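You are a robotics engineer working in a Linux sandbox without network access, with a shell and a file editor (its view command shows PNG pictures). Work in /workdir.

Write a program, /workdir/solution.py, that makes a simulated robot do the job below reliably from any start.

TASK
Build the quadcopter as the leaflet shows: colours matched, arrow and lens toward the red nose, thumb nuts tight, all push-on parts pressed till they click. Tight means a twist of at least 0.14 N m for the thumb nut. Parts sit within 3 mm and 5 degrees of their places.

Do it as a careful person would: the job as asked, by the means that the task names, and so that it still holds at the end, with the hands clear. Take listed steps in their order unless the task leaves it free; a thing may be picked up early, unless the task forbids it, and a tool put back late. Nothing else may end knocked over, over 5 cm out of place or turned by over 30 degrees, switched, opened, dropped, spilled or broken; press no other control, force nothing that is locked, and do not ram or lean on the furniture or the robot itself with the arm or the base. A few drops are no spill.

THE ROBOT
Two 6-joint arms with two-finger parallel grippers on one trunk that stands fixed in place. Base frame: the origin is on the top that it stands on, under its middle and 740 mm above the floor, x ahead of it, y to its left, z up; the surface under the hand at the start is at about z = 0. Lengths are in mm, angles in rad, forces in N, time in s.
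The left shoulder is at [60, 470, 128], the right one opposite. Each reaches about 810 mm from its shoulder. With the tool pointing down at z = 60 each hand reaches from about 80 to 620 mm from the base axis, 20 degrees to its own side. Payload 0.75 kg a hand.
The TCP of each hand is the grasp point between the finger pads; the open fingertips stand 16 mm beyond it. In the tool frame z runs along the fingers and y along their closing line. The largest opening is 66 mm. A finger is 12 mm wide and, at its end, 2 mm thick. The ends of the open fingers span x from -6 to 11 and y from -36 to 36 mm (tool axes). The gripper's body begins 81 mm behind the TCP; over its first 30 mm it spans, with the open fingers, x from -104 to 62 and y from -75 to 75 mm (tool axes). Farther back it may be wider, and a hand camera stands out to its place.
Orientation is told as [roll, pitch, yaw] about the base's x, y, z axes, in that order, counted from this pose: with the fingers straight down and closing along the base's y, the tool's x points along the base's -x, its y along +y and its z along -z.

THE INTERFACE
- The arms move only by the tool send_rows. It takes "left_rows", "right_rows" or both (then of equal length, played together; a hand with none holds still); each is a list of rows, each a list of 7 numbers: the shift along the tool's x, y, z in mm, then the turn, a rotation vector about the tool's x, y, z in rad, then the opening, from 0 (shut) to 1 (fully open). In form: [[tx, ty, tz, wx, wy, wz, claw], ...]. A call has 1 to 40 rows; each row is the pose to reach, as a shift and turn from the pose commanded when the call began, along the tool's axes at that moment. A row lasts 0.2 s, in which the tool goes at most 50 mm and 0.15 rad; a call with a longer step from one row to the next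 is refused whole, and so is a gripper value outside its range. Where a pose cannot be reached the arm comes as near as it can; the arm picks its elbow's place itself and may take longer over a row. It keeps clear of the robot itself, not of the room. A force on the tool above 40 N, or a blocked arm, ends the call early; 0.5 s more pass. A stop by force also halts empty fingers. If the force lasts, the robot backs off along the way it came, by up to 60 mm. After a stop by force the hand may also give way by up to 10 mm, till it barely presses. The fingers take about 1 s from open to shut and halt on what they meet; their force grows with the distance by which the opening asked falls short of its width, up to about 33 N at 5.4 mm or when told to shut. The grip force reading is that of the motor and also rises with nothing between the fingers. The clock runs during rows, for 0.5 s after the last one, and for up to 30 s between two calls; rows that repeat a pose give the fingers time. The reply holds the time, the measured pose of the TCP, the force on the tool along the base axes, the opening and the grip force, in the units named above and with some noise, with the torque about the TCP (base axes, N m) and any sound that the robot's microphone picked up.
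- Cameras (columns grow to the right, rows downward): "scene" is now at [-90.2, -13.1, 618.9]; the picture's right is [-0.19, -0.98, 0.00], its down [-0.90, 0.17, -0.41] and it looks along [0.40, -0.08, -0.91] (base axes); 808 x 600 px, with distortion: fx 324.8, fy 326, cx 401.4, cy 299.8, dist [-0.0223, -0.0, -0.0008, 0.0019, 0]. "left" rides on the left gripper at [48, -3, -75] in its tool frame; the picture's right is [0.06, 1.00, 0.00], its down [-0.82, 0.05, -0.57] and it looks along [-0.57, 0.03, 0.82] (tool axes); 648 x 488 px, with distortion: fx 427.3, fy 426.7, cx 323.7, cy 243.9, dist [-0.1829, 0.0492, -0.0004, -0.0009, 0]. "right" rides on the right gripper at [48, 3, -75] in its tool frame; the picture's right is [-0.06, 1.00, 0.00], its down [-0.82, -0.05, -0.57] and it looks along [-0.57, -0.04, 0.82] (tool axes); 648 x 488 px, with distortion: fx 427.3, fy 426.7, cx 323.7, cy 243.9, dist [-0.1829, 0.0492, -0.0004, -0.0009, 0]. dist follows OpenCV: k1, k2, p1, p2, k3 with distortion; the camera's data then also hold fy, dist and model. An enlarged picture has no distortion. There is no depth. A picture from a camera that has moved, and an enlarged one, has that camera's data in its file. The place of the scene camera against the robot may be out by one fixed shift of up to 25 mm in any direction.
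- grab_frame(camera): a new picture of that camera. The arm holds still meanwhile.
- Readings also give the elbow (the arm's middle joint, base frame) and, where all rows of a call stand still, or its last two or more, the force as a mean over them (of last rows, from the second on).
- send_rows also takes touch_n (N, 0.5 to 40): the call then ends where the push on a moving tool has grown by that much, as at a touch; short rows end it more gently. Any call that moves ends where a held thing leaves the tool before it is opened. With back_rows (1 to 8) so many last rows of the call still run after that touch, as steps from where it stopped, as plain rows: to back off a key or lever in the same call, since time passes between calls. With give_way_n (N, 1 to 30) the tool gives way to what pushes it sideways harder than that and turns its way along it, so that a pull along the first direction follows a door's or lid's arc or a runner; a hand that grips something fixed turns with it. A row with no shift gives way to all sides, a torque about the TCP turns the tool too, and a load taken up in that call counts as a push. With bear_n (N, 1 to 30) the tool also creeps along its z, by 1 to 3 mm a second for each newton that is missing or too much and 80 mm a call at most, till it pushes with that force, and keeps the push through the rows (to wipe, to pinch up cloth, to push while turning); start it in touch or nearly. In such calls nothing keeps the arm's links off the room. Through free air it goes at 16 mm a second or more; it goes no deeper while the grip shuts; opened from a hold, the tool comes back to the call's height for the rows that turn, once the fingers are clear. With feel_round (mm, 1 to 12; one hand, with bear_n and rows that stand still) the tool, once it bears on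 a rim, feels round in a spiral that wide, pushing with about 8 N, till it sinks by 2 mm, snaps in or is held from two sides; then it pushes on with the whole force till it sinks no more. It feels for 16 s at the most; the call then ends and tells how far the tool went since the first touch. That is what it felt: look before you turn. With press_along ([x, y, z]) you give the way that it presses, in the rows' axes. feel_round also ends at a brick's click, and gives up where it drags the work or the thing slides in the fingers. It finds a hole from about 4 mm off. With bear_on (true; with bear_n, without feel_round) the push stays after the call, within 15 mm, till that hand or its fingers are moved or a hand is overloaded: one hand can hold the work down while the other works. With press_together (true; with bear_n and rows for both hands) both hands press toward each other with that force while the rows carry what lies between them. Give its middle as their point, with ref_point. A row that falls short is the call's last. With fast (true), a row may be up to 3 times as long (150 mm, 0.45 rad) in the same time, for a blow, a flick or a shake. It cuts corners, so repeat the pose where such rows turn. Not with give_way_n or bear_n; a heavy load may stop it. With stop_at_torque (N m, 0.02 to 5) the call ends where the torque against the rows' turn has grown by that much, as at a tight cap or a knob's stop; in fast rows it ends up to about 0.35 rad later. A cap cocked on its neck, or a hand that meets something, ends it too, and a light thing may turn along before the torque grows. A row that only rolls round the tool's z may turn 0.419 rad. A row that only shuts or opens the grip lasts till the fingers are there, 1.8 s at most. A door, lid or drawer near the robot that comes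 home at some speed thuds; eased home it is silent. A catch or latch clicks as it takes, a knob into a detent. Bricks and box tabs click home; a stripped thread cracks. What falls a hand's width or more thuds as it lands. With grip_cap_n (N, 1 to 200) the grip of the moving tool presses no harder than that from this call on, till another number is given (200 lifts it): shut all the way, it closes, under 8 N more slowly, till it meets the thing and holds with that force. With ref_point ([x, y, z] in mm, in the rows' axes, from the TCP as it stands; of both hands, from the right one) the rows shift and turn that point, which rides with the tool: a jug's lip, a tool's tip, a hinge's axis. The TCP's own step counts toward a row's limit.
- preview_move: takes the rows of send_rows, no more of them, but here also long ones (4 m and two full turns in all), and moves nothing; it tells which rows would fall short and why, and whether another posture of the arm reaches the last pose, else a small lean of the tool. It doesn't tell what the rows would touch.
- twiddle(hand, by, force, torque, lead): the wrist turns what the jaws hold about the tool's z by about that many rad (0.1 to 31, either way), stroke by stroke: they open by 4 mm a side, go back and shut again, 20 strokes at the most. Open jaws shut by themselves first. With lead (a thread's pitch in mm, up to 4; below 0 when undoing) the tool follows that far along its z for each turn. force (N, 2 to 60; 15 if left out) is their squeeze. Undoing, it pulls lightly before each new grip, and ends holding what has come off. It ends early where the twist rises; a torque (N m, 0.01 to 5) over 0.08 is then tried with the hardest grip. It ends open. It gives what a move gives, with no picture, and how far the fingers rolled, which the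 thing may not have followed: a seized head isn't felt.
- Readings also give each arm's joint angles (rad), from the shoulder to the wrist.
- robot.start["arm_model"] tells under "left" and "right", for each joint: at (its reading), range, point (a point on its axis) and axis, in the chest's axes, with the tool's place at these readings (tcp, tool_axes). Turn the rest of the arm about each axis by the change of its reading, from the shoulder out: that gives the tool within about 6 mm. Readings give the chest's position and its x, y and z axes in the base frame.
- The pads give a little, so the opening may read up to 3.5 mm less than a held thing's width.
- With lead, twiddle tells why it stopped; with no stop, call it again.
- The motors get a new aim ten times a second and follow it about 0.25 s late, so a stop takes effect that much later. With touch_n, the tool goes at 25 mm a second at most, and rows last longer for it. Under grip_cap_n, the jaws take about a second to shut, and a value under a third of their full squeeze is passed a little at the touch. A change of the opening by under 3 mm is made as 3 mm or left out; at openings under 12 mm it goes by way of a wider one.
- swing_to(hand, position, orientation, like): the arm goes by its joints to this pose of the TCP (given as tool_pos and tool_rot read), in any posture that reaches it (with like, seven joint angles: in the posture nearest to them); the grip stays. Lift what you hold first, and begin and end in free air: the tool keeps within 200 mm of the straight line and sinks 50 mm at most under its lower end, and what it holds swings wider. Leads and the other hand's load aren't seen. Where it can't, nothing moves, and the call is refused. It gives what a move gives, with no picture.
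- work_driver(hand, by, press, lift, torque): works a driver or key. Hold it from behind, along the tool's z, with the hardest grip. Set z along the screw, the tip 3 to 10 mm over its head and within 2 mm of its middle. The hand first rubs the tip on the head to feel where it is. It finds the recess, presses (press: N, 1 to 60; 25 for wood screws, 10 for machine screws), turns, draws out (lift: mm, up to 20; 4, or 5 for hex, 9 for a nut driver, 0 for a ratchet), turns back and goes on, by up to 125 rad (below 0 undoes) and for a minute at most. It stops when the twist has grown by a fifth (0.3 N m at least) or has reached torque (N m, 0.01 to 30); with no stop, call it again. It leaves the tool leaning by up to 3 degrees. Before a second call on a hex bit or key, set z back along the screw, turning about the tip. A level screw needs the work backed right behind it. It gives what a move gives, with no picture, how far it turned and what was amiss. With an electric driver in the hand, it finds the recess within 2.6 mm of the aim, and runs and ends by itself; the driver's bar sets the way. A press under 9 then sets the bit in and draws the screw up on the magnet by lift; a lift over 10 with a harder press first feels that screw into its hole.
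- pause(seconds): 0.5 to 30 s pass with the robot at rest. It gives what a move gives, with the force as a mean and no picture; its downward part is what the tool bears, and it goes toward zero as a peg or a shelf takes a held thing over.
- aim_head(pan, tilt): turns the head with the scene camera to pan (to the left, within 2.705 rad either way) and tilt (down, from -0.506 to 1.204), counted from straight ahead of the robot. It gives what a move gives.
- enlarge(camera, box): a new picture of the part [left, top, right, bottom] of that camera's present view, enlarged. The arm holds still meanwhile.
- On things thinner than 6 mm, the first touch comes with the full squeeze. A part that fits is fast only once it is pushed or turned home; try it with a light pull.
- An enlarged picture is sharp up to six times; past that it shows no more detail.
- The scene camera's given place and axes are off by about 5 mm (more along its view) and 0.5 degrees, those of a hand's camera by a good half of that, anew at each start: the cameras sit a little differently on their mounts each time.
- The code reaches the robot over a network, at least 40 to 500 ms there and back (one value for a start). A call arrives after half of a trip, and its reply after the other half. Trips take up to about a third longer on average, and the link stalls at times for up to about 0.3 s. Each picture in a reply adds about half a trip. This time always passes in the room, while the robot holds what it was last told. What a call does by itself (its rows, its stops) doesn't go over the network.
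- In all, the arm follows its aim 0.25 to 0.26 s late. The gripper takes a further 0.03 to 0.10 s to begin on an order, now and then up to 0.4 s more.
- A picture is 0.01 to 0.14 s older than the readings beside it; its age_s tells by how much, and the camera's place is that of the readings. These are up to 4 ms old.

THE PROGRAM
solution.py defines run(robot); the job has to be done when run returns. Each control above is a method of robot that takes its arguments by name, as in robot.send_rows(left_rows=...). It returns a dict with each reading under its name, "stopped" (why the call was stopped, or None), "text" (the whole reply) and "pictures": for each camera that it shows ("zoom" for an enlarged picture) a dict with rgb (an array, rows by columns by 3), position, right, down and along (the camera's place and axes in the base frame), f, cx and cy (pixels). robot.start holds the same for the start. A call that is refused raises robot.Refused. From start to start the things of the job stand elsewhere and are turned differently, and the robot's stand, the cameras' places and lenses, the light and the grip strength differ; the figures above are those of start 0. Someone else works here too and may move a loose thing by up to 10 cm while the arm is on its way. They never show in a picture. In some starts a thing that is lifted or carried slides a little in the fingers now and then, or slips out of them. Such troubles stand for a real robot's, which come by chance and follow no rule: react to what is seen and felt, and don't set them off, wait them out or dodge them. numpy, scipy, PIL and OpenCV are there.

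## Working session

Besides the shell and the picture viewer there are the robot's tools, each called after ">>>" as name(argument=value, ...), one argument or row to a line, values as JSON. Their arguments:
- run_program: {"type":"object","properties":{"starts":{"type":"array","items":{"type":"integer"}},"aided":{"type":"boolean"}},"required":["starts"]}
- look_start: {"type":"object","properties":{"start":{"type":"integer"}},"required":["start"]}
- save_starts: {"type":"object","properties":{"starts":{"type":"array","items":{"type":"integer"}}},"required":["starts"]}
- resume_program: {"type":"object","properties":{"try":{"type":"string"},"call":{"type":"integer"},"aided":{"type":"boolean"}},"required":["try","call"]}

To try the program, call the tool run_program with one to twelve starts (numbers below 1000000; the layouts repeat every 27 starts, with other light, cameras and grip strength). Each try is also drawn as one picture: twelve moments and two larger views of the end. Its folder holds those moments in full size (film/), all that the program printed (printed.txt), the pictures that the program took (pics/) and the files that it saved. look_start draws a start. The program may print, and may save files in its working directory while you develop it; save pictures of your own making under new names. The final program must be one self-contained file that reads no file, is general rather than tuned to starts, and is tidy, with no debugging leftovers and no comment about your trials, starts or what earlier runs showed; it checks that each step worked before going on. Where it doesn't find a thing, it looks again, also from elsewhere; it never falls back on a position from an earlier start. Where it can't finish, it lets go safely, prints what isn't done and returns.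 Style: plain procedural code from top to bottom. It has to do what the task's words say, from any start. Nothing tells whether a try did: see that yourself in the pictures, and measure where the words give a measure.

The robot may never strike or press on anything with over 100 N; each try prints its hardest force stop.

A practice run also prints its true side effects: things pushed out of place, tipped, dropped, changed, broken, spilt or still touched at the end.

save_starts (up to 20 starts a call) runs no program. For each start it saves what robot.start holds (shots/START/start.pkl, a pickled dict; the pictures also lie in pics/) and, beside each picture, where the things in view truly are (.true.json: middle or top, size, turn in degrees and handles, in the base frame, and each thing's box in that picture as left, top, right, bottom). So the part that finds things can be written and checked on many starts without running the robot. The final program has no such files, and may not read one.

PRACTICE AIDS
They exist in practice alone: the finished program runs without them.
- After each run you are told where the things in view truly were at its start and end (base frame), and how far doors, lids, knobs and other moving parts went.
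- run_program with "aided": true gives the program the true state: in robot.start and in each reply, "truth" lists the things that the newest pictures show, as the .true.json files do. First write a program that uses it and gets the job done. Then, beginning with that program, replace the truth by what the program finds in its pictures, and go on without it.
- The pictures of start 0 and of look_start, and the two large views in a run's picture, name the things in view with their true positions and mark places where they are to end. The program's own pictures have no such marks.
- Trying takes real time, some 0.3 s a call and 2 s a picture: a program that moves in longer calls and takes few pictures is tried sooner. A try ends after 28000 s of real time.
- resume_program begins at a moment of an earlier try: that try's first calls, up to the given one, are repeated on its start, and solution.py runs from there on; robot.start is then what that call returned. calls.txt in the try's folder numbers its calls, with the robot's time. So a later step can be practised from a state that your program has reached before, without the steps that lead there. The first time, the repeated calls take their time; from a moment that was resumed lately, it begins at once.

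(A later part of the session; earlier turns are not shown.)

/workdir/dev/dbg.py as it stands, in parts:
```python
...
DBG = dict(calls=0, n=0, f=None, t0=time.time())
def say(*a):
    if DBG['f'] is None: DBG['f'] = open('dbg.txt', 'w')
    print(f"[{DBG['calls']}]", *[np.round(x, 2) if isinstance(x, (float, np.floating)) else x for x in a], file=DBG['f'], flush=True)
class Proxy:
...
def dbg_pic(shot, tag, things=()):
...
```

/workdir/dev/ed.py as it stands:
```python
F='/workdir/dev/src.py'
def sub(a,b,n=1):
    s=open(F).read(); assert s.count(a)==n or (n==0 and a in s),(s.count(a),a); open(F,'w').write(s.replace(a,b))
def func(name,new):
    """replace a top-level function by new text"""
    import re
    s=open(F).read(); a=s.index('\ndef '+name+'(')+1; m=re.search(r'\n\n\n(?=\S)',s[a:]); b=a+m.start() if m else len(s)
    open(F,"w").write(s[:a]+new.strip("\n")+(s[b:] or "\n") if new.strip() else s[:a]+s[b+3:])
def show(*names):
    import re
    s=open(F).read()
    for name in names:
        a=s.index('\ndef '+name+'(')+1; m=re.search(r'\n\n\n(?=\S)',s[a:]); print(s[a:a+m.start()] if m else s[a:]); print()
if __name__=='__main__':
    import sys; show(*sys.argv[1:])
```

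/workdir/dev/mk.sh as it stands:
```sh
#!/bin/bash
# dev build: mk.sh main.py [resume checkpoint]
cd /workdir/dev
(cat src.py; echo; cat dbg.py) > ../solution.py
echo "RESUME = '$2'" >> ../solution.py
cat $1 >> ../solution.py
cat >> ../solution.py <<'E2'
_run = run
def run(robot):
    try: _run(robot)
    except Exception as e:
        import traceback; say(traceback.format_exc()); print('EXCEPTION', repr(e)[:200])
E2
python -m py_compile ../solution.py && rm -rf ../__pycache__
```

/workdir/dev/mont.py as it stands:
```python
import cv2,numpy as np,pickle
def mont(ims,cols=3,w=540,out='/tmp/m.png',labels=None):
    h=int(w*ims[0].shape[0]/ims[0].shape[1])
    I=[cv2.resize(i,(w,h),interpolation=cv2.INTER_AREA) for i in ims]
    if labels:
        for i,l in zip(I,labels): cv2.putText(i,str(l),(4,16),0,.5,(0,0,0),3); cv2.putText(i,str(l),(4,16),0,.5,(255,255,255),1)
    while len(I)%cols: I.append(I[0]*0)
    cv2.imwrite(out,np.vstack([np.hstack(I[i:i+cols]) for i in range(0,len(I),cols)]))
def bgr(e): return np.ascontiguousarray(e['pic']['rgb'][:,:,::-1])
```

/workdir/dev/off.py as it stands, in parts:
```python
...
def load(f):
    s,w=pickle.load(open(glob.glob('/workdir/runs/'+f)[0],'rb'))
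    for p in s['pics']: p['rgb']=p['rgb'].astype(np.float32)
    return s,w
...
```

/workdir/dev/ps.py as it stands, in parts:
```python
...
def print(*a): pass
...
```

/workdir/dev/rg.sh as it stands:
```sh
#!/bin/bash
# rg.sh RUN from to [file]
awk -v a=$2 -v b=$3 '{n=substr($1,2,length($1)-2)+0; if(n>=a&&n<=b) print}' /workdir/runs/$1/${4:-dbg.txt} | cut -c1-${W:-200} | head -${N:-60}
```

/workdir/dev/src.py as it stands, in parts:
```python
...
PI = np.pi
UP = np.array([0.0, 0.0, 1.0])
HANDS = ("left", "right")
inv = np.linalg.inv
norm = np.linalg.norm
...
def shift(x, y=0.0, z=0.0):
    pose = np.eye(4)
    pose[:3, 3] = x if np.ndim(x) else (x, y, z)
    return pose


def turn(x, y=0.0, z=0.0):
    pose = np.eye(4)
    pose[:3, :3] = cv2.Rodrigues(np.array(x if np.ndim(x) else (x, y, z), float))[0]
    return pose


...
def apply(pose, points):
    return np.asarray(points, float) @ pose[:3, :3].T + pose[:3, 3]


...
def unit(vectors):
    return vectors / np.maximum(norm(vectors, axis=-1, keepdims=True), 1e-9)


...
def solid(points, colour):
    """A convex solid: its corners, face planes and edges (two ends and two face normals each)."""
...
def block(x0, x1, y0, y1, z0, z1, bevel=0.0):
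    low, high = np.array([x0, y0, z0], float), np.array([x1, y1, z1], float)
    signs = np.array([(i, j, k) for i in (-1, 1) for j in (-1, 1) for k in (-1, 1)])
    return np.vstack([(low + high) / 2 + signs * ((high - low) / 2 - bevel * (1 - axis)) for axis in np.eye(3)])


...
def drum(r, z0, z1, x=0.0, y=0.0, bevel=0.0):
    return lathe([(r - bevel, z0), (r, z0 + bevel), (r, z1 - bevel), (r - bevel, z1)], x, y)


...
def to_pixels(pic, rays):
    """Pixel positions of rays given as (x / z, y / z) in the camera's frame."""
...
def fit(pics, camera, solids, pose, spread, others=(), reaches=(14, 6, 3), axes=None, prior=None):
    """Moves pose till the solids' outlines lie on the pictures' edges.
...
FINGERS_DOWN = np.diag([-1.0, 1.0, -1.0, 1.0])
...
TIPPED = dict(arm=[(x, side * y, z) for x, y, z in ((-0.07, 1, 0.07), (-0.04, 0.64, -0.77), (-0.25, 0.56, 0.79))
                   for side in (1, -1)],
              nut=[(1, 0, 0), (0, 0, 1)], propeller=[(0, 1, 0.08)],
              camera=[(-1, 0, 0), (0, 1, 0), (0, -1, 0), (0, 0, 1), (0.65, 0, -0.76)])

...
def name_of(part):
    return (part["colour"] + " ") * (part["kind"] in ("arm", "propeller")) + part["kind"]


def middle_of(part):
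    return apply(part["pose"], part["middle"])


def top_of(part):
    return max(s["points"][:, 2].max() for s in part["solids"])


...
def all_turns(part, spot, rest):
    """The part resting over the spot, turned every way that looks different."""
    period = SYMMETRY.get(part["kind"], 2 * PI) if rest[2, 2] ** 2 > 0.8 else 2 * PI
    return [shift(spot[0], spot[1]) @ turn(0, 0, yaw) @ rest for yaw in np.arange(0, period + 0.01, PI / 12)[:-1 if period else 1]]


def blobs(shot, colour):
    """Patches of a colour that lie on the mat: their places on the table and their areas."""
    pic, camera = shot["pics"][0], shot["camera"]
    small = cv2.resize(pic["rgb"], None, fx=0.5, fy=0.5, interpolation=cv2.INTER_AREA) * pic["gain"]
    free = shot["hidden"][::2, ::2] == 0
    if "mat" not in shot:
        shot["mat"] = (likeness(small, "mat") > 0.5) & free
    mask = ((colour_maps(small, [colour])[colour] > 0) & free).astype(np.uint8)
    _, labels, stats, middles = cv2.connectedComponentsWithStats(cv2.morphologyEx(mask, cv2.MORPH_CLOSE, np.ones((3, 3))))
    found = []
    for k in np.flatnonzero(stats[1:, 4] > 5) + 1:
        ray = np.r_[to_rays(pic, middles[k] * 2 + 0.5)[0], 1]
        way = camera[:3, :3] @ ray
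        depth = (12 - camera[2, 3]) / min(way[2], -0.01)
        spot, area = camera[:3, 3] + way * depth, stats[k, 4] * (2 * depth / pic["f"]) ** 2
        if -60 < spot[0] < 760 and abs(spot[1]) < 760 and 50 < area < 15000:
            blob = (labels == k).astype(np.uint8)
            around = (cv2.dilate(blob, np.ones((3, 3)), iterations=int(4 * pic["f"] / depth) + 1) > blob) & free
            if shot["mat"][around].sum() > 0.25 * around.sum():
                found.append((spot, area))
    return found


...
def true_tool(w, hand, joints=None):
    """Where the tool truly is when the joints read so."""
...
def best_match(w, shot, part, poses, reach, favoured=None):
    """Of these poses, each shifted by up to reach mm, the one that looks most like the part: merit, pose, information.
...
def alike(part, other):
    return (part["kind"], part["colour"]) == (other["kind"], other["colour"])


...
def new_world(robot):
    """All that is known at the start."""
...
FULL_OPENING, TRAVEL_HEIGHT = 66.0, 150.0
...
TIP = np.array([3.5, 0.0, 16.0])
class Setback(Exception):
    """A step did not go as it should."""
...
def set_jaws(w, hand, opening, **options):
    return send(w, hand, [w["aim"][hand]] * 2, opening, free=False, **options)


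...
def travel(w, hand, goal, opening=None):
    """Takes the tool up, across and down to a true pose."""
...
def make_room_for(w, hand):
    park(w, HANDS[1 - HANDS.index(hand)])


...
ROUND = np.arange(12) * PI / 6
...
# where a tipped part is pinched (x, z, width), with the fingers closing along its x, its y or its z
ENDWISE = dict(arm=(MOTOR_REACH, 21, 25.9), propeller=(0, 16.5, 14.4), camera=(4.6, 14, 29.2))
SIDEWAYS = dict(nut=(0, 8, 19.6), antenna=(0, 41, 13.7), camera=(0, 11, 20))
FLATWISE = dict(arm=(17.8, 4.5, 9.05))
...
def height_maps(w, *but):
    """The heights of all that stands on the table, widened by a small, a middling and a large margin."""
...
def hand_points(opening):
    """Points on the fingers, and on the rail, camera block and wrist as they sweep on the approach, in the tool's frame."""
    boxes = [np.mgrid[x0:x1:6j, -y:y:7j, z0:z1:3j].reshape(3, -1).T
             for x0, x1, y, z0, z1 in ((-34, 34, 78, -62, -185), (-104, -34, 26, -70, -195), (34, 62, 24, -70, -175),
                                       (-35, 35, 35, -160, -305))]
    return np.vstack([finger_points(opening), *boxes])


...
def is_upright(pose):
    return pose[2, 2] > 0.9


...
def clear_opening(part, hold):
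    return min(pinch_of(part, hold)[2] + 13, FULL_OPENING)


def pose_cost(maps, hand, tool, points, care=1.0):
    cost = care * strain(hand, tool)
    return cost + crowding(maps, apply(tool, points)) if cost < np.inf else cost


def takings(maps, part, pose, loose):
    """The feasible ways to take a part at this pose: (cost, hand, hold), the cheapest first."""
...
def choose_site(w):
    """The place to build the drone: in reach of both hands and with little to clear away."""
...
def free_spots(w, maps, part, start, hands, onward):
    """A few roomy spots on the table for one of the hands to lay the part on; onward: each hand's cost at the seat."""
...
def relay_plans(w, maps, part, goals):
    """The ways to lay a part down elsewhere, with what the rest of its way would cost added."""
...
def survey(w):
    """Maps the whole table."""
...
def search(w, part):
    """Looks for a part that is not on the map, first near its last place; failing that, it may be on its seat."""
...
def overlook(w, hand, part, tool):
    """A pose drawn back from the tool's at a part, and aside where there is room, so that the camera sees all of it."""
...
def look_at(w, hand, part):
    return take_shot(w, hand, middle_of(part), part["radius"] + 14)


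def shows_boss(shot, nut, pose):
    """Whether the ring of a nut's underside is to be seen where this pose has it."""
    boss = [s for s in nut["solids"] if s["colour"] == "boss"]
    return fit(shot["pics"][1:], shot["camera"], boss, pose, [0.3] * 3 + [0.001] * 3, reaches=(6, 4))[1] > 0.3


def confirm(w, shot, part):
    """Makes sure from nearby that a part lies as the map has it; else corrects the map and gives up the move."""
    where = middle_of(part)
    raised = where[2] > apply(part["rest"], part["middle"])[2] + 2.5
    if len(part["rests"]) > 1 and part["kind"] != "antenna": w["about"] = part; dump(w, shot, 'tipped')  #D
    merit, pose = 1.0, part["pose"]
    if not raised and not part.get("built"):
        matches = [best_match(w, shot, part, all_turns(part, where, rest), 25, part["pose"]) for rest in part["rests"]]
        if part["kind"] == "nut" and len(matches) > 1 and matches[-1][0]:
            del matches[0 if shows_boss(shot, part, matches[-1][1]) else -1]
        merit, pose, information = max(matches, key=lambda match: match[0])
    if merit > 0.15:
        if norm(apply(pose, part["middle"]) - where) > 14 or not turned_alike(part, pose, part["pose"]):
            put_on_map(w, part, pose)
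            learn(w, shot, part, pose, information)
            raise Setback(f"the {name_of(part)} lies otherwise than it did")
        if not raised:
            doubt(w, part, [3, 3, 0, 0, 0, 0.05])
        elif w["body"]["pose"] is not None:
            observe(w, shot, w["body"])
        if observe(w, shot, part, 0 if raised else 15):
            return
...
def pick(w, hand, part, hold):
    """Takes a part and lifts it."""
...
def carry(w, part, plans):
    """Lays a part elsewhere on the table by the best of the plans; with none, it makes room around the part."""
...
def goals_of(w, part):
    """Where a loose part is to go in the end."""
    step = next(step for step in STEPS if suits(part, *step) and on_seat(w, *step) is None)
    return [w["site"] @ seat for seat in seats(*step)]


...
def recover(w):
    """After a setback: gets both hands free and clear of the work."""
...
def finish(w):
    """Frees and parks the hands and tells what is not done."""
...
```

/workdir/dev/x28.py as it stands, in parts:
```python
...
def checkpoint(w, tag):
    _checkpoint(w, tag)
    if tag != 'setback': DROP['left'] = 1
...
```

```bash
cd /workdir/dev; python - <<'P'
from ed import *
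sub('''              camera=[(-1, 0, 0), (0, 1, 0), (0, -1, 0), (0, 0, 1), (0.65, 0, -0.76)])''',
'''              camera=[(-1, 0, 0), (0, 1, 0), (0, -1, 0), (0, 0, 1), (0.65, 0, -0.76)],
              battery=[(1, 0, 0), (0, 1, 0), (0, 0, 1)], controller=[(1, 0, 0), (0, 0, 1)], canopy=[(1, 0, 0), (0, 0, 1)])''')
sub('camera=(4.6, 14, 29.2))', 'camera=(4.6, 14, 29.2), battery=(0, 13, 40))')
sub('''SIDEWAYS = dict(nut=(0, 8, 19.6), antenna=(0, 41, 13.7), camera=(0, 11, 20))''',
'''SIDEWAYS = dict(nut=(0, 8, 19.6), antenna=(0, 41, 13.7), camera=(0, 11, 20), battery=(0, 13, 30),
                controller=(0, 6.5, 30), canopy=(0, 8, 42))''')
sub('''def confirm(w, shot, part):''', '''def label_side_found(shot, battery, pose):
    """The battery's pose or the same turned over, as the print on its top shows; seen edge on, the one nearer the map's."""
    middle, pic = shift(battery["middle"]), shot["pics"][-1]
    both = [pose, pose @ middle @ turn(PI * np.eye(3)[int(abs(pose[2, 1]) > 0.7)]) @ inv(middle)]
    facing = [way[:3, 2] @ unit(shot["camera"][:3, 3] - apply(way, top_of(battery) * UP)) for way in both]
    if max(facing) < 0.2:
        return max(both, key=lambda way: way[:3, 2] @ battery["pose"][:3, 2])
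    label = np.moveaxis(np.mgrid[-12:12:0.25, -11:11:0.25, 26:27][..., 0], 0, -1)
    seen = apply(inv(shot["camera"]) @ both[np.argmax(facing)], label)
    red = cv2.remap(pic["rgb"][..., 0], to_pixels(pic, seen[..., :2] / seen[..., 2:]).astype(np.float32), None, cv2.INTER_LINEAR)
    strokes = cv2.morphologyEx(red, cv2.MORPH_TOPHAT, np.ones((15, 15)))
    say('  label', max(facing), np.percentile(strokes, 95), np.median(red))  #D
    return both[np.argmax(facing) if np.percentile(strokes, 95) > 35 else np.argmin(facing)]


def confirm(w, shot, part):''')
sub('''        merit, pose, information = max(matches, key=lambda match: match[0])
''', '''        merit, pose, information = max(matches, key=lambda match: match[0])
        if part["kind"] == "battery" and len(matches) > 1 and merit:
            pose = label_side_found(shot, part, pose)
''')
P
cat > x30.py <<'P'
def truth_near(p, r=70):
    return [(t['name'], t['centre'], 'tilt', t.get('tilt'), t['yaw']) for t in DBG.get('truth', []) if norm(np.array(t['centre'])[:2] - p[:2]) < r]
KINDS = ('battery', 'controller', 'canopy', 'battery', 'controller', 'canopy', 'battery')
def run(robot):
    robot = Proxy(robot); w = new_world(robot); survey(w); w['site'] = choose_site(w)
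    rng = np.random.default_rng(int(abs(robot.start['left_tool_pos'][0] * 10)))
    for kind in KINDS:
        part = next(p for p in w['parts'] if p['kind'] == kind)
        try:
            if part['pose'] is None or not is_upright(part['pose']): say('##### SKIP', kind); continue
            maps = height_maps(w, part); ways = []
            for yaw in (ROUND[::3] if kind == 'battery' else (0, PI)):
                for lean in (0.79, -0.79):
                    hold = shift(0, 0, dict(battery=13, controller=7, canopy=8)[kind]) @ turn(0, 0, yaw) @ turn(0, lean, 0) @ FINGERS_DOWN @ shift(UP - TIP)
                    for hand in HANDS: ways.append((pose_cost(maps, hand, part['pose'] @ hold, hand_points(clear_opening(part, hold))) + rng.uniform(0, 3), hand, hold, lean))
            c, hand, hold, lean = min(ways, key=lambda v: v[0])
            if c == np.inf: say('##### NO WAY', kind); continue
            pick(w, hand, part, hold)
            tool = true_tool(w, hand); maps = height_maps(w)
            goals = []; back = rng.uniform(0.8, 1.35); height = rng.uniform(35, 110)
            for spot in free_spots(w, maps, part, tool[:3, 3], [hand], dict.fromkeys(HANDS, 0)):
                for yaw in range(12):
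                    g = shift(spot + height * UP) @ turn(0, 0, yaw * PI / 6) @ turn(0, -np.sign(lean) * back, 0) @ FINGERS_DOWN @ shift(-TIP)
                    goals.append((pose_cost(maps, hand, g, hand_points(66)) + rng.uniform(0, 2), g))
            c, g = min(goals, key=lambda g: g[0])
            if c == np.inf: raise Setback('no drop pose')
            travel(w, hand, g)
            set_jaws(w, hand, 66); w['robot'].pause(seconds=2)
            say('##### DROPPED', name_of(part), apply(g @ part['grip'], part['middle']), np.degrees(back + .79))
            checkpoint(w, 'setback')
        except Setback as e: say('SETBACK in drop', e)
        shaken = True
        for attempt in range(9):
            try:
                if shaken: recover(w); shaken = False
                for p in w['parts']:
                    if p['pose'] is None and (not p['sought'] or alike(p, part)): search(w, p)
                if not is_upright(part['pose']):
                    say('##### TIPPED', name_of(part), 'down', -part['pose'][2, :3], middle_of(part), truth_near(middle_of(part), 30))
                    carry(w, part, relay_plans(w, height_maps(w, part), part, goals_of(w, part)))
                else:
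                    _, hand, hold = takings(height_maps(w, part), part, part['pose'], True)[0]; make_room_for(w, hand)
                    travel(w, hand, overlook(w, hand, part, part['pose'] @ hold), FULL_OPENING)
                    shot = look_at(w, hand, part); dbg_pic(shot, 'end', [(part['solids'], part['pose'])])
                    confirm(w, shot, part)
                    say('##### END', name_of(part), 'down', -part['pose'][2, :3], middle_of(part), truth_near(middle_of(part), 30))
                    break
            except (Setback, robot.Refused, IndexError) as e:
                say('SETBACK', e); shaken = True
                if 'not to be seen' in str(e) and attempt > 1: break
        else: say('##### END failed', name_of(part))
    finish(w)
P
./mk.sh x30.py
```

```text
(no output)
```

>>> run_program(
  starts=[1,2,3,4],
  aided=true,
)

```text
start 1: the program ran to its end; ended at 990 s after 635 calls; force stops 0; side effects: none; picture: runs/066_start1/film.png
truly, at the start (base frame, mm): drone body middle [352.0, -26.0, 15.0], turned -50.0 degrees; motor arm middle [79.0, 130.0, 19.0], turned 115.0 degrees; motor arm middle [104.0, 274.0, 19.0], turned 86.0 degrees; motor arm middle [234.0, 259.0, 19.0], turned 62.0 degrees; motor arm middle [345.0, 328.0, 19.0], turned 56.0 degrees; top deck middle [284.0, 494.0, 7.0], turned -38.0 degrees; flight controller middle [196.0, -76.0, 7.0], turned -46.0 degrees; canopy middle [305.0, 102.0, 12.0], turned 135.0 degrees; battery pack middle [220.0, -264.0, 13.0], turned -51.0 degrees; drone camera middle [220.0, -188.0, 11.0], turned -21.0 degrees; antenna middle [304.0, 178.0, 8.0], turned -121.0 degrees; propeller middle [360.0, -151.0, 9.0], turned 156.0 degrees; propeller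 middle [383.0, -439.0, 9.0], turned 142.0 degrees; propeller middle [498.0, -220.0, 9.0], turned -175.0 degrees; propeller middle [494.0, -328.0, 9.0], turned -160.0 degrees; thumb nut middle [77.0, -48.0, 7.0], turned 154.0 degrees
truly, at the end (base frame, mm): drone body middle [352.0, -26.0, 15.0], turned -50.0 degrees; motor arm middle [79.0, 130.0, 19.0], turned 115.0 degrees; motor arm middle [104.0, 274.0, 19.0], turned 86.0 degrees; motor arm middle [234.0, 258.0, 19.0], turned 61.0 degrees; motor arm middle [345.0, 328.0, 19.0], turned 56.0 degrees; top deck middle [284.0, 494.0, 7.0], turned -38.0 degrees; flight controller middle [147.0, -220.0, 7.0], turned 89.0 degrees; canopy middle [393.0, 255.0, 12.0], turned 89.0 degrees; battery pack middle [389.0, -261.0, 13.0], turned -92.0 degrees; drone camera middle [220.0, -188.0, 11.0], turned -21.0 degrees; antenna middle [304.0, 178.0, 8.0], turned -121.0 degrees; propeller middle [360.0, -151.0, 9.0], turned 156.0 degrees; propeller middle [383.0, -439.0, 9.0], turned 142.0 degrees; propeller middle [498.0, -220.0, 9.0], turned -175.0 degrees; propeller middle [494.0, -328.0, 9.0], turned -160.0 degrees; thumb nut middle [77.0, -48.0, 7.0], turned 154.0 degrees
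Not done: arm, arm, arm, arm, deck, nut, nut, nut, nut, controller, canopy, battery, camera, antenna, propeller, propeller, propeller, propeller

start 2: the program ran to its end; ended at 703 s after 362 calls; force stops 0; side effects: none; picture: runs/066_start2/film.png
truly, at the start (base frame, mm): drone body middle [241.0, 65.0, 15.0], turned 85.0 degrees; motor arm middle [187.0, 228.0, 19.0], turned 56.0 degrees; motor arm middle [260.0, 350.0, 19.0], turned 94.0 degrees; motor arm middle [386.0, 152.0, 19.0], turned 118.0 degrees; motor arm middle [373.0, 395.0, 19.0], turned 106.0 degrees; top deck middle [526.0, 269.0, 7.0], turned -78.0 degrees; flight controller middle [440.0, -226.0, 7.0], turned 171.0 degrees; canopy middle [495.0, -159.0, 12.0], turned 60.0 degrees; battery pack middle [282.0, -355.0, 13.0], turned 117.0 degrees; drone camera middle [217.0, -310.0, 11.0], turned -178.0 degrees; antenna middle [276.0, 226.0, 8.0], turned 139.0 degrees; propeller middle [417.0, -98.0, 9.0], turned -102.0 degrees; propeller middle [484.0, -390.0, 9.0], turned 3.0 degrees; propeller middle [471.0, 7.0, 9.0], turned 140.0 degrees; propeller middle [300.0, -161.0, 9.0], turned -70.0 degrees; thumb nut middle [320.0, -36.0, 7.0], turned 15.0 degrees
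truly, at the end (base frame, mm): drone body middle [241.0, 65.0, 15.0], turned 85.0 degrees; motor arm middle [187.0, 228.0, 19.0], turned 56.0 degrees; motor arm middle [260.0, 350.0, 19.0], turned 94.0 degrees; motor arm middle [386.0, 152.0, 19.0], turned 118.0 degrees; motor arm middle [373.0, 395.0, 19.0], turned 106.0 degrees; top deck middle [526.0, 269.0, 7.0], turned -78.0 degrees; flight controller middle [384.0, -339.0, 7.0], turned -154.0 degrees; canopy middle [419.0, -217.0, 12.0], turned 1.0 degrees; battery pack middle [231.0, -215.0, 13.0], turned 134.0 degrees; drone camera middle [217.0, -310.0, 11.0], turned -178.0 degrees; antenna middle [276.0, 226.0, 8.0], turned 139.0 degrees; propeller middle [417.0, -98.0, 9.0], turned -102.0 degrees; propeller middle [484.0, -390.0, 9.0], turned 3.0 degrees; propeller middle [471.0, 7.0, 9.0], turned 140.0 degrees; propeller middle [300.0, -161.0, 9.0], turned -70.0 degrees; thumb nut middle [271.0, -290.0, 7.0], turned -7.0 degrees
Not done: arm, arm, arm, arm, deck, nut, nut, nut, nut, controller, canopy, battery, camera, antenna, propeller, propeller, propeller, propeller

start 3: the program ran to its end; ended at 608 s after 451 calls; force stops 0; side effects: none; picture: runs/066_start3/film.png
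truly, at the start (base frame, mm): drone body middle [225.0, 38.0, 15.0], turned 42.0 degrees; motor arm middle [202.0, 180.0, 19.0], turned 113.0 degrees; motor arm middle [229.0, 308.0, 19.0], turned 89.0 degrees; motor arm middle [290.0, 207.0, 19.0], turned 72.0 degrees; motor arm middle [324.0, 371.0, 19.0], turned 93.0 degrees; top deck middle [438.0, 190.0, 7.0], turned -147.0 degrees; flight controller middle [489.0, -46.0, 7.0], turned 134.0 degrees; canopy middle [352.0, -90.0, 12.0], turned -158.0 degrees; battery pack middle [398.0, -353.0, 13.0], turned 134.0 degrees; propeller middle [393.0, -264.0, 9.0], turned 124.0 degrees; propeller middle [270.0, -360.0, 9.0], turned -36.0 degrees; propeller middle [398.0, -468.0, 9.0], turned -75.0 degrees; thumb nut middle [284.0, -133.0, 7.0], turned 174.0 degrees; thumb nut middle [341.0, 28.0, 7.0], turned -51.0 degrees; thumb nut middle [560.0, -327.0, 7.0], turned 27.0 degrees; thumb nut middle [345.0, -19.0, 7.0], turned 53.0 degrees
truly, at the end (base frame, mm): drone body middle [225.0, 38.0, 15.0], turned 42.0 degrees; motor arm middle [202.0, 180.0, 19.0], turned 113.0 degrees; motor arm middle [229.0, 308.0, 19.0], turned 89.0 degrees; motor arm middle [290.0, 207.0, 19.0], turned 72.0 degrees; motor arm middle [324.0, 371.0, 19.0], turned 93.0 degrees; top deck middle [438.0, 190.0, 7.0], turned -147.0 degrees; canopy middle [387.0, -158.0, 12.0], turned -178.0 degrees; battery pack middle [291.0, -217.0, 13.0], turned 136.0 degrees; antenna middle [498.0, 314.0, 8.0], turned -171.0 degrees; propeller middle [393.0, -264.0, 9.0], turned 124.0 degrees; propeller middle [270.0, -360.0, 9.0], turned -36.0 degrees; propeller middle [398.0, -468.0, 9.0], turned -75.0 degrees; thumb nut middle [284.0,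 -133.0, 7.0], turned 174.0 degrees; thumb nut middle [341.0, 28.0, 7.0], turned -51.0 degrees; thumb nut middle [560.0, -327.0, 7.0], turned 27.0 degrees; thumb nut middle [345.0, -19.0, 7.0], turned 53.0 degrees
Not done: arm, arm, arm, arm, deck, nut, nut, nut, nut, controller, canopy, battery, camera, antenna, propeller, propeller, propeller, propeller

start 4: the program ran to its end; ended at 429 s after 256 calls; force stops 0; side effects: none; picture: runs/066_start4/film.png
truly, at the start (base frame, mm): drone body middle [435.0, -99.0, 15.0], turned -33.0 degrees; motor arm middle [153.0, 71.0, 19.0], turned 100.0 degrees; motor arm middle [245.0, 214.0, 19.0], turned 88.0 degrees; motor arm middle [308.0, 98.0, 19.0], turned 87.0 degrees; motor arm middle [347.0, 314.0, 19.0], turned 68.0 degrees; top deck middle [432.0, 123.0, 7.0], turned 148.0 degrees; flight controller middle [314.0, -174.0, 7.0], turned 61.0 degrees; canopy middle [472.0, -307.0, 12.0], turned -77.0 degrees; battery pack middle [198.0, -320.0, 13.0], turned 73.0 degrees; drone camera middle [317.0, -434.0, 11.0], turned -8.0 degrees; antenna middle [585.0, 270.0, 8.0], turned 155.0 degrees; propeller middle [199.0, -132.0, 9.0], turned 30.0 degrees; propeller middle [543.0, -314.0, 9.0], turned 115.0 degrees; propeller middle [278.0, -38.0, 9.0], turned 97.0 degrees; propeller middle [466.0, -533.0, 9.0], turned 3.0 degrees; thumb nut middle [249.0, 46.0, 7.0], turned -25.0 degrees
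truly, at the end (base frame, mm): drone body middle [435.0, -99.0, 15.0], turned -33.0 degrees; motor arm middle [153.0, 71.0, 19.0], turned 100.0 degrees; motor arm middle [245.0, 214.0, 19.0], turned 88.0 degrees; motor arm middle [308.0, 98.0, 19.0], turned 87.0 degrees; motor arm middle [347.0, 314.0, 19.0], turned 68.0 degrees; top deck middle [432.0, 123.0, 7.0], turned 148.0 degrees; flight controller middle [107.0, -221.0, 7.0], turned -90.0 degrees; canopy middle [472.0, -307.0, 12.0], turned -77.0 degrees; battery pack middle [309.0, -389.0, 13.0], turned 155.0 degrees; drone camera middle [317.0, -434.0, 11.0], turned -8.0 degrees; antenna middle [585.0, 270.0, 8.0], turned 155.0 degrees; propeller middle [199.0, -132.0, 9.0], turned 30.0 degrees; propeller middle [543.0, -314.0, 9.0], turned 115.0 degrees; propeller middle [278.0, -38.0, 9.0], turned 97.0 degrees; propeller middle [466.0, -533.0, 9.0], turned 3.0 degrees; thumb nut middle [249.0, 46.0, 7.0], turned -25.0 degrees
Not done: arm, arm, arm, arm, deck, nut, nut, nut, nut, controller, canopy, battery, camera, antenna, propeller, propeller, propeller, propeller
```

```bash
cd /workdir/runs; for s in 1 2 3 4; do echo "== $s"; grep -h "#####\|SETBACK\|label" 066_start$s/dbg.txt | sed 's/##### //; s/battery pack/B/; s/flight controller/C/' | cut -c1-135; done
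```

```text
== 1
[66] DROPPED battery [ 151.8  -219.98   63.6 ] 109.91
[78]   label 0.93 184.84 63.63
[78] END battery down [ 0. -0. -1.] [ 116.94 -219.91   13.  ] [('B', [115.0, -221.0, 13.0], 'tilt', 0, -4.0)]
[93] SETBACK in drop no drop pose
[111] END controller down [-0.  0. -1.] [ 170.8  -139.8     6.65] [('C', [169.0, -141.0, 7.0], 'tilt', 0, -90.0)]
[135] DROPPED canopy [427.72 316.09  87.25] 94.23
[147] SETBACK the canopy lies otherwise than it did
[149] TIPPED canopy down [ 0.02 -0.    1.  ] [415.99 312.16  12.09] [('canopy', [416.0, 308.0, 12.0], 'tilt', 180, -15.0)]
[178] TIPPED canopy down [-0.01 -0.01  1.  ] [410.51 278.3   11.98] [('canopy', [411.0, 274.0, 12.0], 'tilt', 180, -45.0)]
[207] TIPPED canopy down [0.   0.01 1.  ] [411.49 278.12  11.94] [('canopy', [411.0, 274.0, 12.0], 'tilt', 180, 0.0)]
[238] TIPPED canopy down [ 1.  0. -0.] [410.46 280.23  21.18] [('canopy', [411.0, 274.0, 21.0], 'tilt', 90, 0.0)]
[270] END canopy down [ 0. -0. -1.] [411.61 258.54  12.17] [('canopy', [413.0, 254.0, 12.0], 'tilt', 0, -91.0)]
[274]   label 0.71 183.35 65.57
[292] DROPPED battery [ 349.56 -218.85   75.57] 104.37
[305]   label 0.93 3.72 74.04
[305] SETBACK the battery lies otherwise than it did
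[311] TIPPED battery down [-0. -0.  1.] [ 414.27 -313.16   13.2 ] [('B', [411.0, -315.0, 13.0], 'tilt', 180, -66.0)]
[315]   label 0.95 3.9 72.88
[341]   label 0.62 3.88 78.3
[341] TIPPED battery down [-0.  1.  0.] [ 391.76 -258.86   15.09] [('B', [389.0, -261.0, 15.0], 'tilt', 90, -75.0)]
[344]   label 0.24 58.12 29.14
[370]   label 0.71 172.14 76.85
[373]   label 0.94 180.34 66.88
[373] END battery down [-0.  0. -1.] [ 392.71 -258.48   13.01] [('B', [390.0, -261.0, 13.0], 'tilt', 0, 89.0)]
[389] SETBACK in drop no drop pose
[408] END controller down [-0. -0. -1.] [ 149.91 -217.94    6.66] [('C', [147.0, -220.0, 7.0], 'tilt', 0, 89.0)]
[430] DROPPED canopy [269.95 354.89  98.99] 105.32
[443] SETBACK the canopy lies otherwise than it did
[445] TIPPED canopy down [0.   0.02 1.  ] [287.72 329.61  12.03] [('canopy', [289.0, 326.0, 12.0], 'tilt', 180, 116.0)]
[462] SETBACK the canopy is not made out in the fingers
[475] TIPPED canopy down [ 1.   -0.    0.01] [391.24 258.5   20.94] [('canopy', [391.0, 254.0, 21.0], 'tilt', 90, 102.0)]
[503] TIPPED canopy down [1.   0.01 0.01] [391.3  258.93  20.94] [('canopy', [392.0, 255.0, 21.0], 'tilt', 90, -1.0)]
[535] END canopy down [ 0.  0. -1.] [392.12 259.22  12.16] [('canopy', [393.0, 255.0, 12.0], 'tilt', 0, 89.0)]
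[539]   label 0.72 176.55 74.13
[558] DROPPED battery [ 287.91 -358.22  104.87] 113.07
[567]   label 0.94 3.9 74.63
[567] SETBACK the battery lies otherwise than it did
[569] TIPPED battery down [0. 0. 1.] [ 410.98 -271.63   13.1 ] [('B', [408.0, -274.0, 13.0], 'tilt', 180, -117.0)]
[572]   label 0.94 3.82 70.38
[599]   label 0.62 3.77 82.91
[599] TIPPED battery down [ 0.  1. -0.] [ 390.18 -259.79   15.05] [('B', [387.0, -262.0, 15.0], 'tilt', 90, -92.0)]
[602]   label 0.23 55.04 29.82
[629]   label 0.71 173.8 76.68
[632]   label 0.93 180.81 65.8
[632] END battery down [ 0.  0. -1.] [ 391.62 -257.9    13.01] [('B', [389.0, -261.0, 13.0], 'tilt', 0, -92.0)]
== 2
[61] SETBACK in drop no drop pose
[77] END battery down [ 0.  0. -1.] [ 309.59 -358.97   13.03] [('B', [311.0, -356.0, 13.0], 'tilt', 0, 90.0)]
[92] SETBACK in drop no drop pose
[110] END controller down [ 0. -0. -1.] [ 430.47 -219.48    6.66] [('C', [432.0, -217.0, 7.0], 'tilt', 0, 90.0)]
[129] SETBACK in drop no drop pose
[146] END canopy down [ 0.  0. -1.] [ 231.97 -199.6    12.14] [('canopy', [234.0, -198.0, 12.0], 'tilt', 0, 1.0)]
[161] SETBACK in drop the battery slipped out of the fingers
[173]   label 0.93 167.0 84.24
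[173] END battery down [-0. -0. -1.] [ 309.55 -354.75   12.99] [('B', [311.0, -352.0, 13.0], 'tilt', 0, 105.0)]
[196] DROPPED controller [ 389.75 -359.66   78.26] 113.44
[230] SETBACK the controller is not to be seen on the table
[260] SETBACK the controller is not to be seen on the table
[290] SETBACK the controller is not to be seen on the table
[313] DROPPED canopy [ 445.99 -219.94   83.35] 118.57
[325] END canopy down [ 0.  0. -1.] [ 416.84 -218.26   12.18] [('canopy', [419.0, -217.0, 12.0], 'tilt', 180, 1.0)]
[328]   label 0.72 173.63 77.38
[342] SETBACK in drop no drop pose
[356]   label 0.71 173.15 74.78
[359]   label 0.93 174.16 76.98
[359] END battery down [-0. -0. -1.] [ 229.04 -217.89   13.01] [('B', [231.0, -215.0, 13.0], 'tilt', 0, 134.0)]
== 3
[61] SETBACK in drop the battery slipped out of the fingers
[73]   label 0.92 136.91 63.68
[73] END battery down [ 0.  0. -1.] [ 393.75 -358.46   13.01] [('B', [393.0, -355.0, 13.0], 'tilt', 0, 134.0)]
[73] NO WAY controller
[97] DROPPED canopy [ 446.35 -199.93   73.65] 99.94
[109] END canopy down [-0.  0. -1.] [ 398.66 -162.24   12.18] [('canopy', [399.0, -161.0, 12.0], 'tilt', 180, 174.0)]
[113]   label 0.72 137.65 59.89
[126] SETBACK in drop no drop pose
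[140]   label 0.72 130.48 64.56
[143]   label 0.93 143.68 54.06
[143] END battery down [-0.  0. -1.] [ 331.69 -299.81   13.01] [('B', [331.0, -296.0, 13.0], 'tilt', 0, 90.0)]
[143] NO WAY controller
[146] SETBACK in drop the canopy lies otherwise than it did
[148] TIPPED canopy down [ 0.02 -0.    1.  ] [ 399.32 -164.53   11.86] [('canopy', [399.0, -161.0, 12.0], 'tilt', 180, 174.0)]
[178] TIPPED canopy down [-0.02  0.    1.  ] [ 390.98 -158.54   12.02] [('canopy', [390.0, -155.0, 12.0], 'tilt', 180, -180.0)]
[208] TIPPED canopy down [-0.02  0.    1.  ] [ 389.63 -160.96   11.97] [('canopy', [389.0, -158.0, 12.0], 'tilt', 180, -180.0)]
[237] TIPPED canopy down [-0.02  0.    1.  ] [ 391.31 -159.74   11.98] [('canopy', [390.0, -156.0, 12.0], 'tilt', 180, -180.0)]
[265] TIPPED canopy down [-0.02  0.    1.  ] [ 390.27 -158.36   11.92] [('canopy', [389.0, -155.0, 12.0], 'tilt', 180, -179.0)]
[297] TIPPED canopy down [-0.02  0.01  1.  ] [ 390.18 -159.65   11.98] [('canopy', [389.0, -156.0, 12.0], 'tilt', 180, -179.0)]
[327] TIPPED canopy down [-0.02  0.    1.  ] [ 390.48 -161.55   11.92] [('canopy', [389.0, -158.0, 12.0], 'tilt', 180, -178.0)]
[356] TIPPED canopy down [-0.01  0.    1.  ] [ 390.21 -159.16   12.02] [('canopy', [389.0, -156.0, 12.0], 'tilt', 180, -178.0)]
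[384] TIPPED canopy down [-0.02  0.    1.  ] [ 388.61 -160.47   12.  ] [('canopy', [387.0, -157.0, 12.0], 'tilt', 180, -180.0)]
[413] END failed canopy
[418]   label 0.73 127.03 60.56
[432] SETBACK in drop no drop pose
[445]   label 0.72 150.98 59.64
[448]   label 0.93 148.91 64.19
[448] END battery down [-0.  0. -1.] [ 291.53 -220.82   13.03] [('B', [291.0, -217.0, 13.0], 'tilt', 0, 136.0)]
== 4
[67] DROPPED battery [ 289.38 -338.9    71.03] 105.24
[82]   label 0.93 176.45 75.56
[82] END battery down [-0.  0. -1.] [ 313.44 -379.42   13.03] [('B', [309.0, -380.0, 13.0], 'tilt', 0, 25.0)]
[102] DROPPED controller [ 270.25 -180.4    86.46] 121.91
[112] TIPPED controller down [1.   0.01 0.02] [ 282.46 -160.5    14.87] [('C', [279.0, -162.0, 15.0], 'tilt', 90, -137.0)]
[143] SETBACK the controller lies otherwise than it did
[149] END controller down [-0.  0. -1.] [ 272.27 -177.87    6.67] [('C', [269.0, -179.0, 7.0], 'tilt', 0, -90.0)]
[149] NO WAY canopy
[153]   label 0.71 168.21 87.66
[168] SETBACK in drop no drop pose
[182]   label 0.73 166.26 89.02
[186]   label 0.93 181.03 72.71
[186] END battery down [ 0.  0. -1.] [ 389.84 -380.18   13.02] [('B', [386.0, -381.0, 13.0], 'tilt', 0, 0.0)]
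[205] DROPPED controller [ 151.04 -220.01  106.88] 102.73
[213] END controller down [-0.  0. -1.] [ 109.48 -219.91    6.66] [('C', [107.0, -221.0, 7.0], 'tilt', 0, -90.0)]
[213] NO WAY canopy
[218]   label 0.72 165.73 89.16
[236] DROPPED battery [ 309.9  -339.84   50.57] 94.81
[244] TIPPED battery down [-0.01  1.   -0.01] [ 312.73 -387.31   15.29] [('B', [309.0, -389.0, 13.0], 'tilt', 0, 155.0)]
[247]   label 0.94 184.33 70.53
[247] SETBACK the battery lies otherwise than it did
[253]   label 0.94 181.1 72.19
[253] END battery down [-0.  0. -1.] [ 312.72 -387.99   13.03] [('B', [309.0, -389.0, 13.0], 'tilt', 0, 155.0)]
```

```bash
cd /workdir/dev; python - <<'P'
import cv2,glob,numpy as np
F=[]
for pat in ('066_start2/d0325*','066_start3/d0109*','066_start3/d0152*','066_start1/d0238*','066_start1/d0270*','066_start4/d011[5-9]*look1*'):
    F+=sorted(glob.glob('/workdir/runs/'+pat+'.jpg'))[:1]
print(F)
I=[cv2.imread(f)[:,-648:] for f in F]
L=sorted(glob.glob('/workdir/runs/066_start2/d020*lookout.jpg'))[:2]; print(L)
I+=[cv2.imread(f)[:,:648] for f in L]
I=[cv2.resize(a,None,fx=.7,fy=.7,interpolation=cv2.INTER_AREA) for a in I]
while len(I)%4: I.append(I[0]*0)
cv2.imwrite('/tmp/m.png',np.vstack([np.hstack(I[i:i+4]) for i in range(0,len(I),4)]))
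P
N=40 W=150 ./rg.sh 066_start3 105 178
```

```text
['/workdir/runs/066_start2/d0325_end.jpg', '/workdir/runs/066_start3/d0109_end.jpg', '/workdir/runs/066_start3/d0152_look1.jpg', '/workdir/runs/066_start1/d0238_down.jpg', '/workdir/runs/066_start1/d0270_end.jpg', '/workdir/runs/066_start4/d0116_look1.jpg']
['/workdir/runs/066_start2/d0205_lookout.jpg', '/workdir/runs/066_start2/d0207_lookout.jpg']
[109]   match canopy [(0.94, -6), (0.93, 83)]
[109]   match canopy [(0.33, 177), (0.27, -14), (0.04, 21), (0.05, -36)]
[109]   match canopy [(0.9, 103), (0.89, -7)]
[109]   observe canopy 0.97 [ 0.72 -3.47  8.02 -0.03  0.07 -0.02]
[109] ##### END canopy down [-0.  0. -1.] [ 398.66 -162.24   12.18] [('canopy', [399.0, -161.0, 12.0], 'tilt', 180, 174.0)]
[113]   match battery [(0.38, 43)]
[113]   match battery [(0.03, 174), (0.04, -5), (0.04, 99), (0.04, -90)]
[113]   match battery [(0.23, 43), (0.23, -136)]
[113]   match battery [(0.31, -137)]
[113]   label 0.72 137.65 59.89
[113]   observe battery 0.66 [-0.36  0.52  0.74  0.01 -0.06 -0.01]
[113]   observe orange propeller 0.69 [-0.15 -0.54 -0.41 -0.33  0.3  -0.31]
[117]   observe battery 0.54 [-0.1   0.19  0.13 -0.13 -0.19 -0.06]
[123] closed 38.8 32.9 [-0.57  0.34 -0.17 -0.02 -0.2  -0.07]
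[126] grip battery q 0.49 2 change [ 0.21  0.04 -0.24 -0.13 -0.2   0.19] open 38.8
[126] SETBACK in drop no drop pose
[130] grip battery q 0.49 2 change [ 0.13  0.   -0.06 -0.3   0.37 -0.1 ] open 38.8
[140]   match battery [(0.4, 0), (0.36, 179)]
[140]   match battery [(0.05, 111), (0.05, -45), (0.03, 52), (0.04, -131)]
[140]   match battery [(0.24, 0), (0.24, 179)]
[140]   match battery [(0.33, -159), (0.3, -19)]
[140]   label 0.72 130.48 64.56
[140]   observe battery 0.68 [ 0.15  0.21 -0.11  0.08  0.01 -0.18]
[143]   match battery [(0.52, 0)]
[143]   match battery [(0.33, 91), (0.33, -92), (0.2, 0), (0.2, -179)]
[143]   match battery [(0.24, -1), (0.23, -179)]
[143]   match battery [(0.43, -50)]
[143]   label 0.93 143.68 54.06
[143]   observe battery 0.64 [ 0.18 -0.14  1.15 -0.07 -0.16  0.02]
[143] ##### END battery down [-0.  0. -1.] [ 331.69 -299.81   13.01] [('battery pack', [331.0, -296.0, 13.0], 'tilt', 0, 90.0)]
[143] ##### NO WAY controller
[146]   match canopy [(0.48, -7), (0.5, 82)]
[146]   match canopy [(0.27, -3), (0.32, 173)]
[146]   match canopy [(0.59, -6), (0.59, -95)]
[146] SETBACK in drop the canopy lies otherwise than it did
[148] ##### TIPPED canopy down [ 0.02 -0.    1.  ] [ 399.32 -164.53   11.86] [('canopy', [399.0, -161.0, 12.0], 'tilt', 180, 174.0)]
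[148] ===== carry canopy 30.2 right [ 399.32 -164.53   11.86] [ 390. -160.] pinch x -1.19 False
[152]   match canopy [(0.61, -6), (0.6, 83)]
[152]   match canopy [(0.28, -8), (0.24, -179), (0.13, 82), (0.19, -94)]
[152]   match canopy [(0.87, 5), (0.86, -81)]
```

View /tmp/m.png

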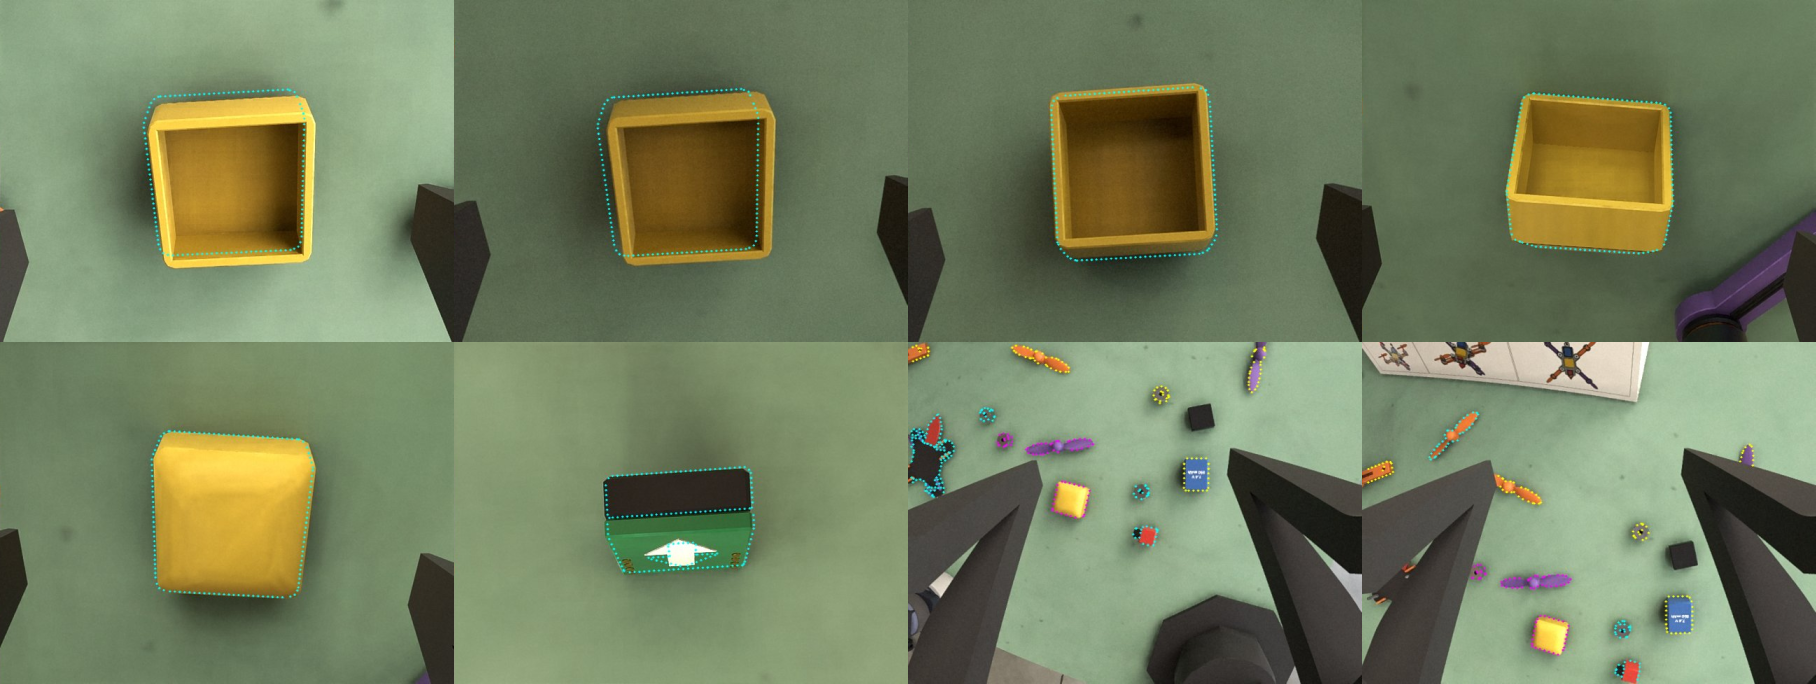

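```bash
cd /workdir/dev; python - <<'P'
from ed import *
func('shows_boss', '''def shows_underside(shot, part, pose):
    """Whether the ring under a nut, or the mouth of the canopy, is to be seen where this pose has it."""
    ring = drum(6.8, 0.02, 0.04) if part["kind"] == "nut" else block(-18.8, 18.8, -18.8, 18.8, 0, 0.02)
    return fit(shot["pics"][1:], shot["camera"], [solid(ring, "boss")], pose, [0.3] * 3 + [0.001] * 3, reaches=(6, 4))[1] > 0.3
''')
sub('''        if part["kind"] == "nut" and len(matches) > 1 and matches[-1][0]:
            del matches[0 if shows_boss(shot, part, matches[-1][1]) else -1]''',
'''        if part["kind"] in ("nut", "canopy") and len(matches) > 1 and matches[-1][0]:
            del matches[0 if shows_underside(shot, part, matches[-1][1]) else -1]''')
sub('''    found = []
    for spot, area in blobs(shot, part["colour"]):
        if low < area < high:
            anchor = apply(part["rest"], (52, 0, 0)) * (1, 1, 0) if part["kind"] == "body" else np.zeros(3)
            poses = [pose for rest in part["rests"] if rest[2, 2] > -0.5 for pose in all_turns(part, spot, shift(-anchor) @ rest)]
''', '''    black_below = part["kind"] == "controller" and len(part["rests"]) > 1
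    rests, found = [rest for rest in part["rests"] if rest[2, 2] > -0.5 or black_below], []
    for spot, area in blobs(shot, part["colour"]) + (blobs(shot, "black") if black_below else []):
        if low < area < high:
            anchor = apply(part["rest"], (52, 0, 0)) * (1, 1, 0) if part["kind"] == "body" else np.zeros(3)
            poses = [pose for rest in rests for pose in all_turns(part, spot, shift(-anchor) @ rest)]
''')
P
cat > t80.py <<'P'
from off import *
import off
off.say = off.dump = lambda *a: None
for f in sorted(glob.glob('/workdir/runs/066_start*/s*tipped.pkl')):
    s,w=load(f[14:]); part=w['about']
    if part['kind']!='canopy': continue
    m=[best_match(w,s,part,all_turns(part,middle_of(part),r),25,part['pose']) for r in part['rests']]
    q=[fit(s["pics"][1:], s["camera"], [solid(block(-h, h, -h, h, 0, 0.02), "boss")], m[-1][1], [0.3] * 3 + [0.001] * 3, reaches=(6, 4))[1] for h in (18.2,18.6,19,19.4)]
    print(f[14:], np.array([x[0] for x in m]), np.array(q), 'map', -part['pose'][2,:3].round(1))
P
python t80.py | awk 'NR<=16 || NR%3==0'
```

```text
066_start1/s0147_tipped.pkl [0.58 0.25 0.58] [0.36 0.53 0.38 0.35] map [ 0.  0. -1.]
066_start1/s0152_tipped.pkl [0.62 0.28 0.95] [0.33 0.73 0.51 0.36] map [ 0. -0.  1.]
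066_start1/s0178_tipped.pkl [0.62 0.22 0.9 ] [0.36 0.71 0.52 0.26] map [ 0. -0.  1.]
066_start1/s0181_tipped.pkl [0.63 0.23 0.9 ] [0.35 0.72 0.48 0.21] map [-0. -0.  1.]
066_start1/s0207_tipped.pkl [0.45 0.2  0.64] [0.34 0.6  0.34 0.31] map [ 0. -0.  1.]
066_start1/s0211_tipped.pkl [0.48 0.23 0.68] [0.49 0.64 0.41 0.32] map [0. 0. 1.]
066_start1/s0238_tipped.pkl [0.39 1.   0.37] [0.04 0.06 0.22 0.21] map [ 1. -0. -0.]
066_start1/s0241_tipped.pkl [0.09 0.78 0.2 ] [0.03 0.04 0.04 0.2 ] map [ 1.  0. -0.]
066_start1/s0267_tipped.pkl [1.01 0.42 0.62] [0.04 0.24 0.25 0.26] map [-0. -0. -1.]
066_start1/s0270_tipped.pkl [1.13 0.3  0.86] [0.04 0.04 0.06 0.05] map [ 0. -0. -1.]
066_start1/s0412_tipped.pkl [1.01 0.36 0.63] [0.04 0.24 0.25 0.26] map [ 0. -0. -1.]
066_start1/s0443_tipped.pkl [0.61 0.24 0.62] [0.3  0.7  0.5  0.32] map [-0.  0. -1.]
066_start1/s0448_tipped.pkl [0.49 0.17 0.69] [0.28 0.68 0.53 0.31] map [0. 0. 1.]
066_start1/s0475_tipped.pkl [0.2  0.77 0.29] [0.22 0.23 0.25 0.24] map [ 1. -0. -0.]
066_start1/s0478_tipped.pkl [0.06 0.87 0.07] [0.06 0.07 0.09 0.08] map [ 1. -0.  0.]
066_start1/s0503_tipped.pkl [0.1  0.46 0.12] [0.22 0.22 0.06 0.06] map [ 1. -0. -0.]
066_start1/s0532_tipped.pkl [1.01 0.35 0.62] [0.06 0.25 0.26 0.26] map [-0. -0. -1.]
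066_start3/s0109_tipped.pkl [0.94 0.33 0.9 ] [0.32 0.59 0.36 0.29] map [-0. -0. -1.]
066_start3/s0178_tipped.pkl [0.62 0.29 0.86] [0.24 0.44 0.43 0.37] map [ 0. -0.  1.]
066_start3/s0211_tipped.pkl [0.63 0.26 0.89] [0.31 0.64 0.42 0.36] map [-0.  0.  1.]
066_start3/s0265_tipped.pkl [0.61 0.31 0.81] [0.23 0.44 0.45 0.36] map [ 0. -0.  1.]
066_start3/s0300_tipped.pkl [0.61 0.32 0.88] [0.27 0.66 0.44 0.36] map [-0.  0.  1.]
066_start3/s0356_tipped.pkl [0.6  0.28 0.83] [0.31 0.6  0.38 0.35] map [ 0. -0.  1.]
066_start3/s0387_tipped.pkl [0.62 0.33 0.9 ] [0.21 0.44 0.46 0.37] map [-0.  0.  1.]
```

```bash
cd /workdir/dev; sed -i 's/block(-18.8, 18.8, -18.8, 18.8, 0, 0.02)/block(-18.6, 18.6, -18.6, 18.6, 0, 0.02)/' src.py
sed -i "s/^KINDS = .*/KINDS = ('controller', 'battery', 'canopy', 'controller', 'battery', 'controller')/; s/back = rng.uniform(0.8, 1.35); height = rng.uniform(35, 110)/back = rng.uniform(0.8, 1.2); height = rng.uniform(70, 130)/" x30.py; ./mk.sh x30.py
```

```text
(no output)
```

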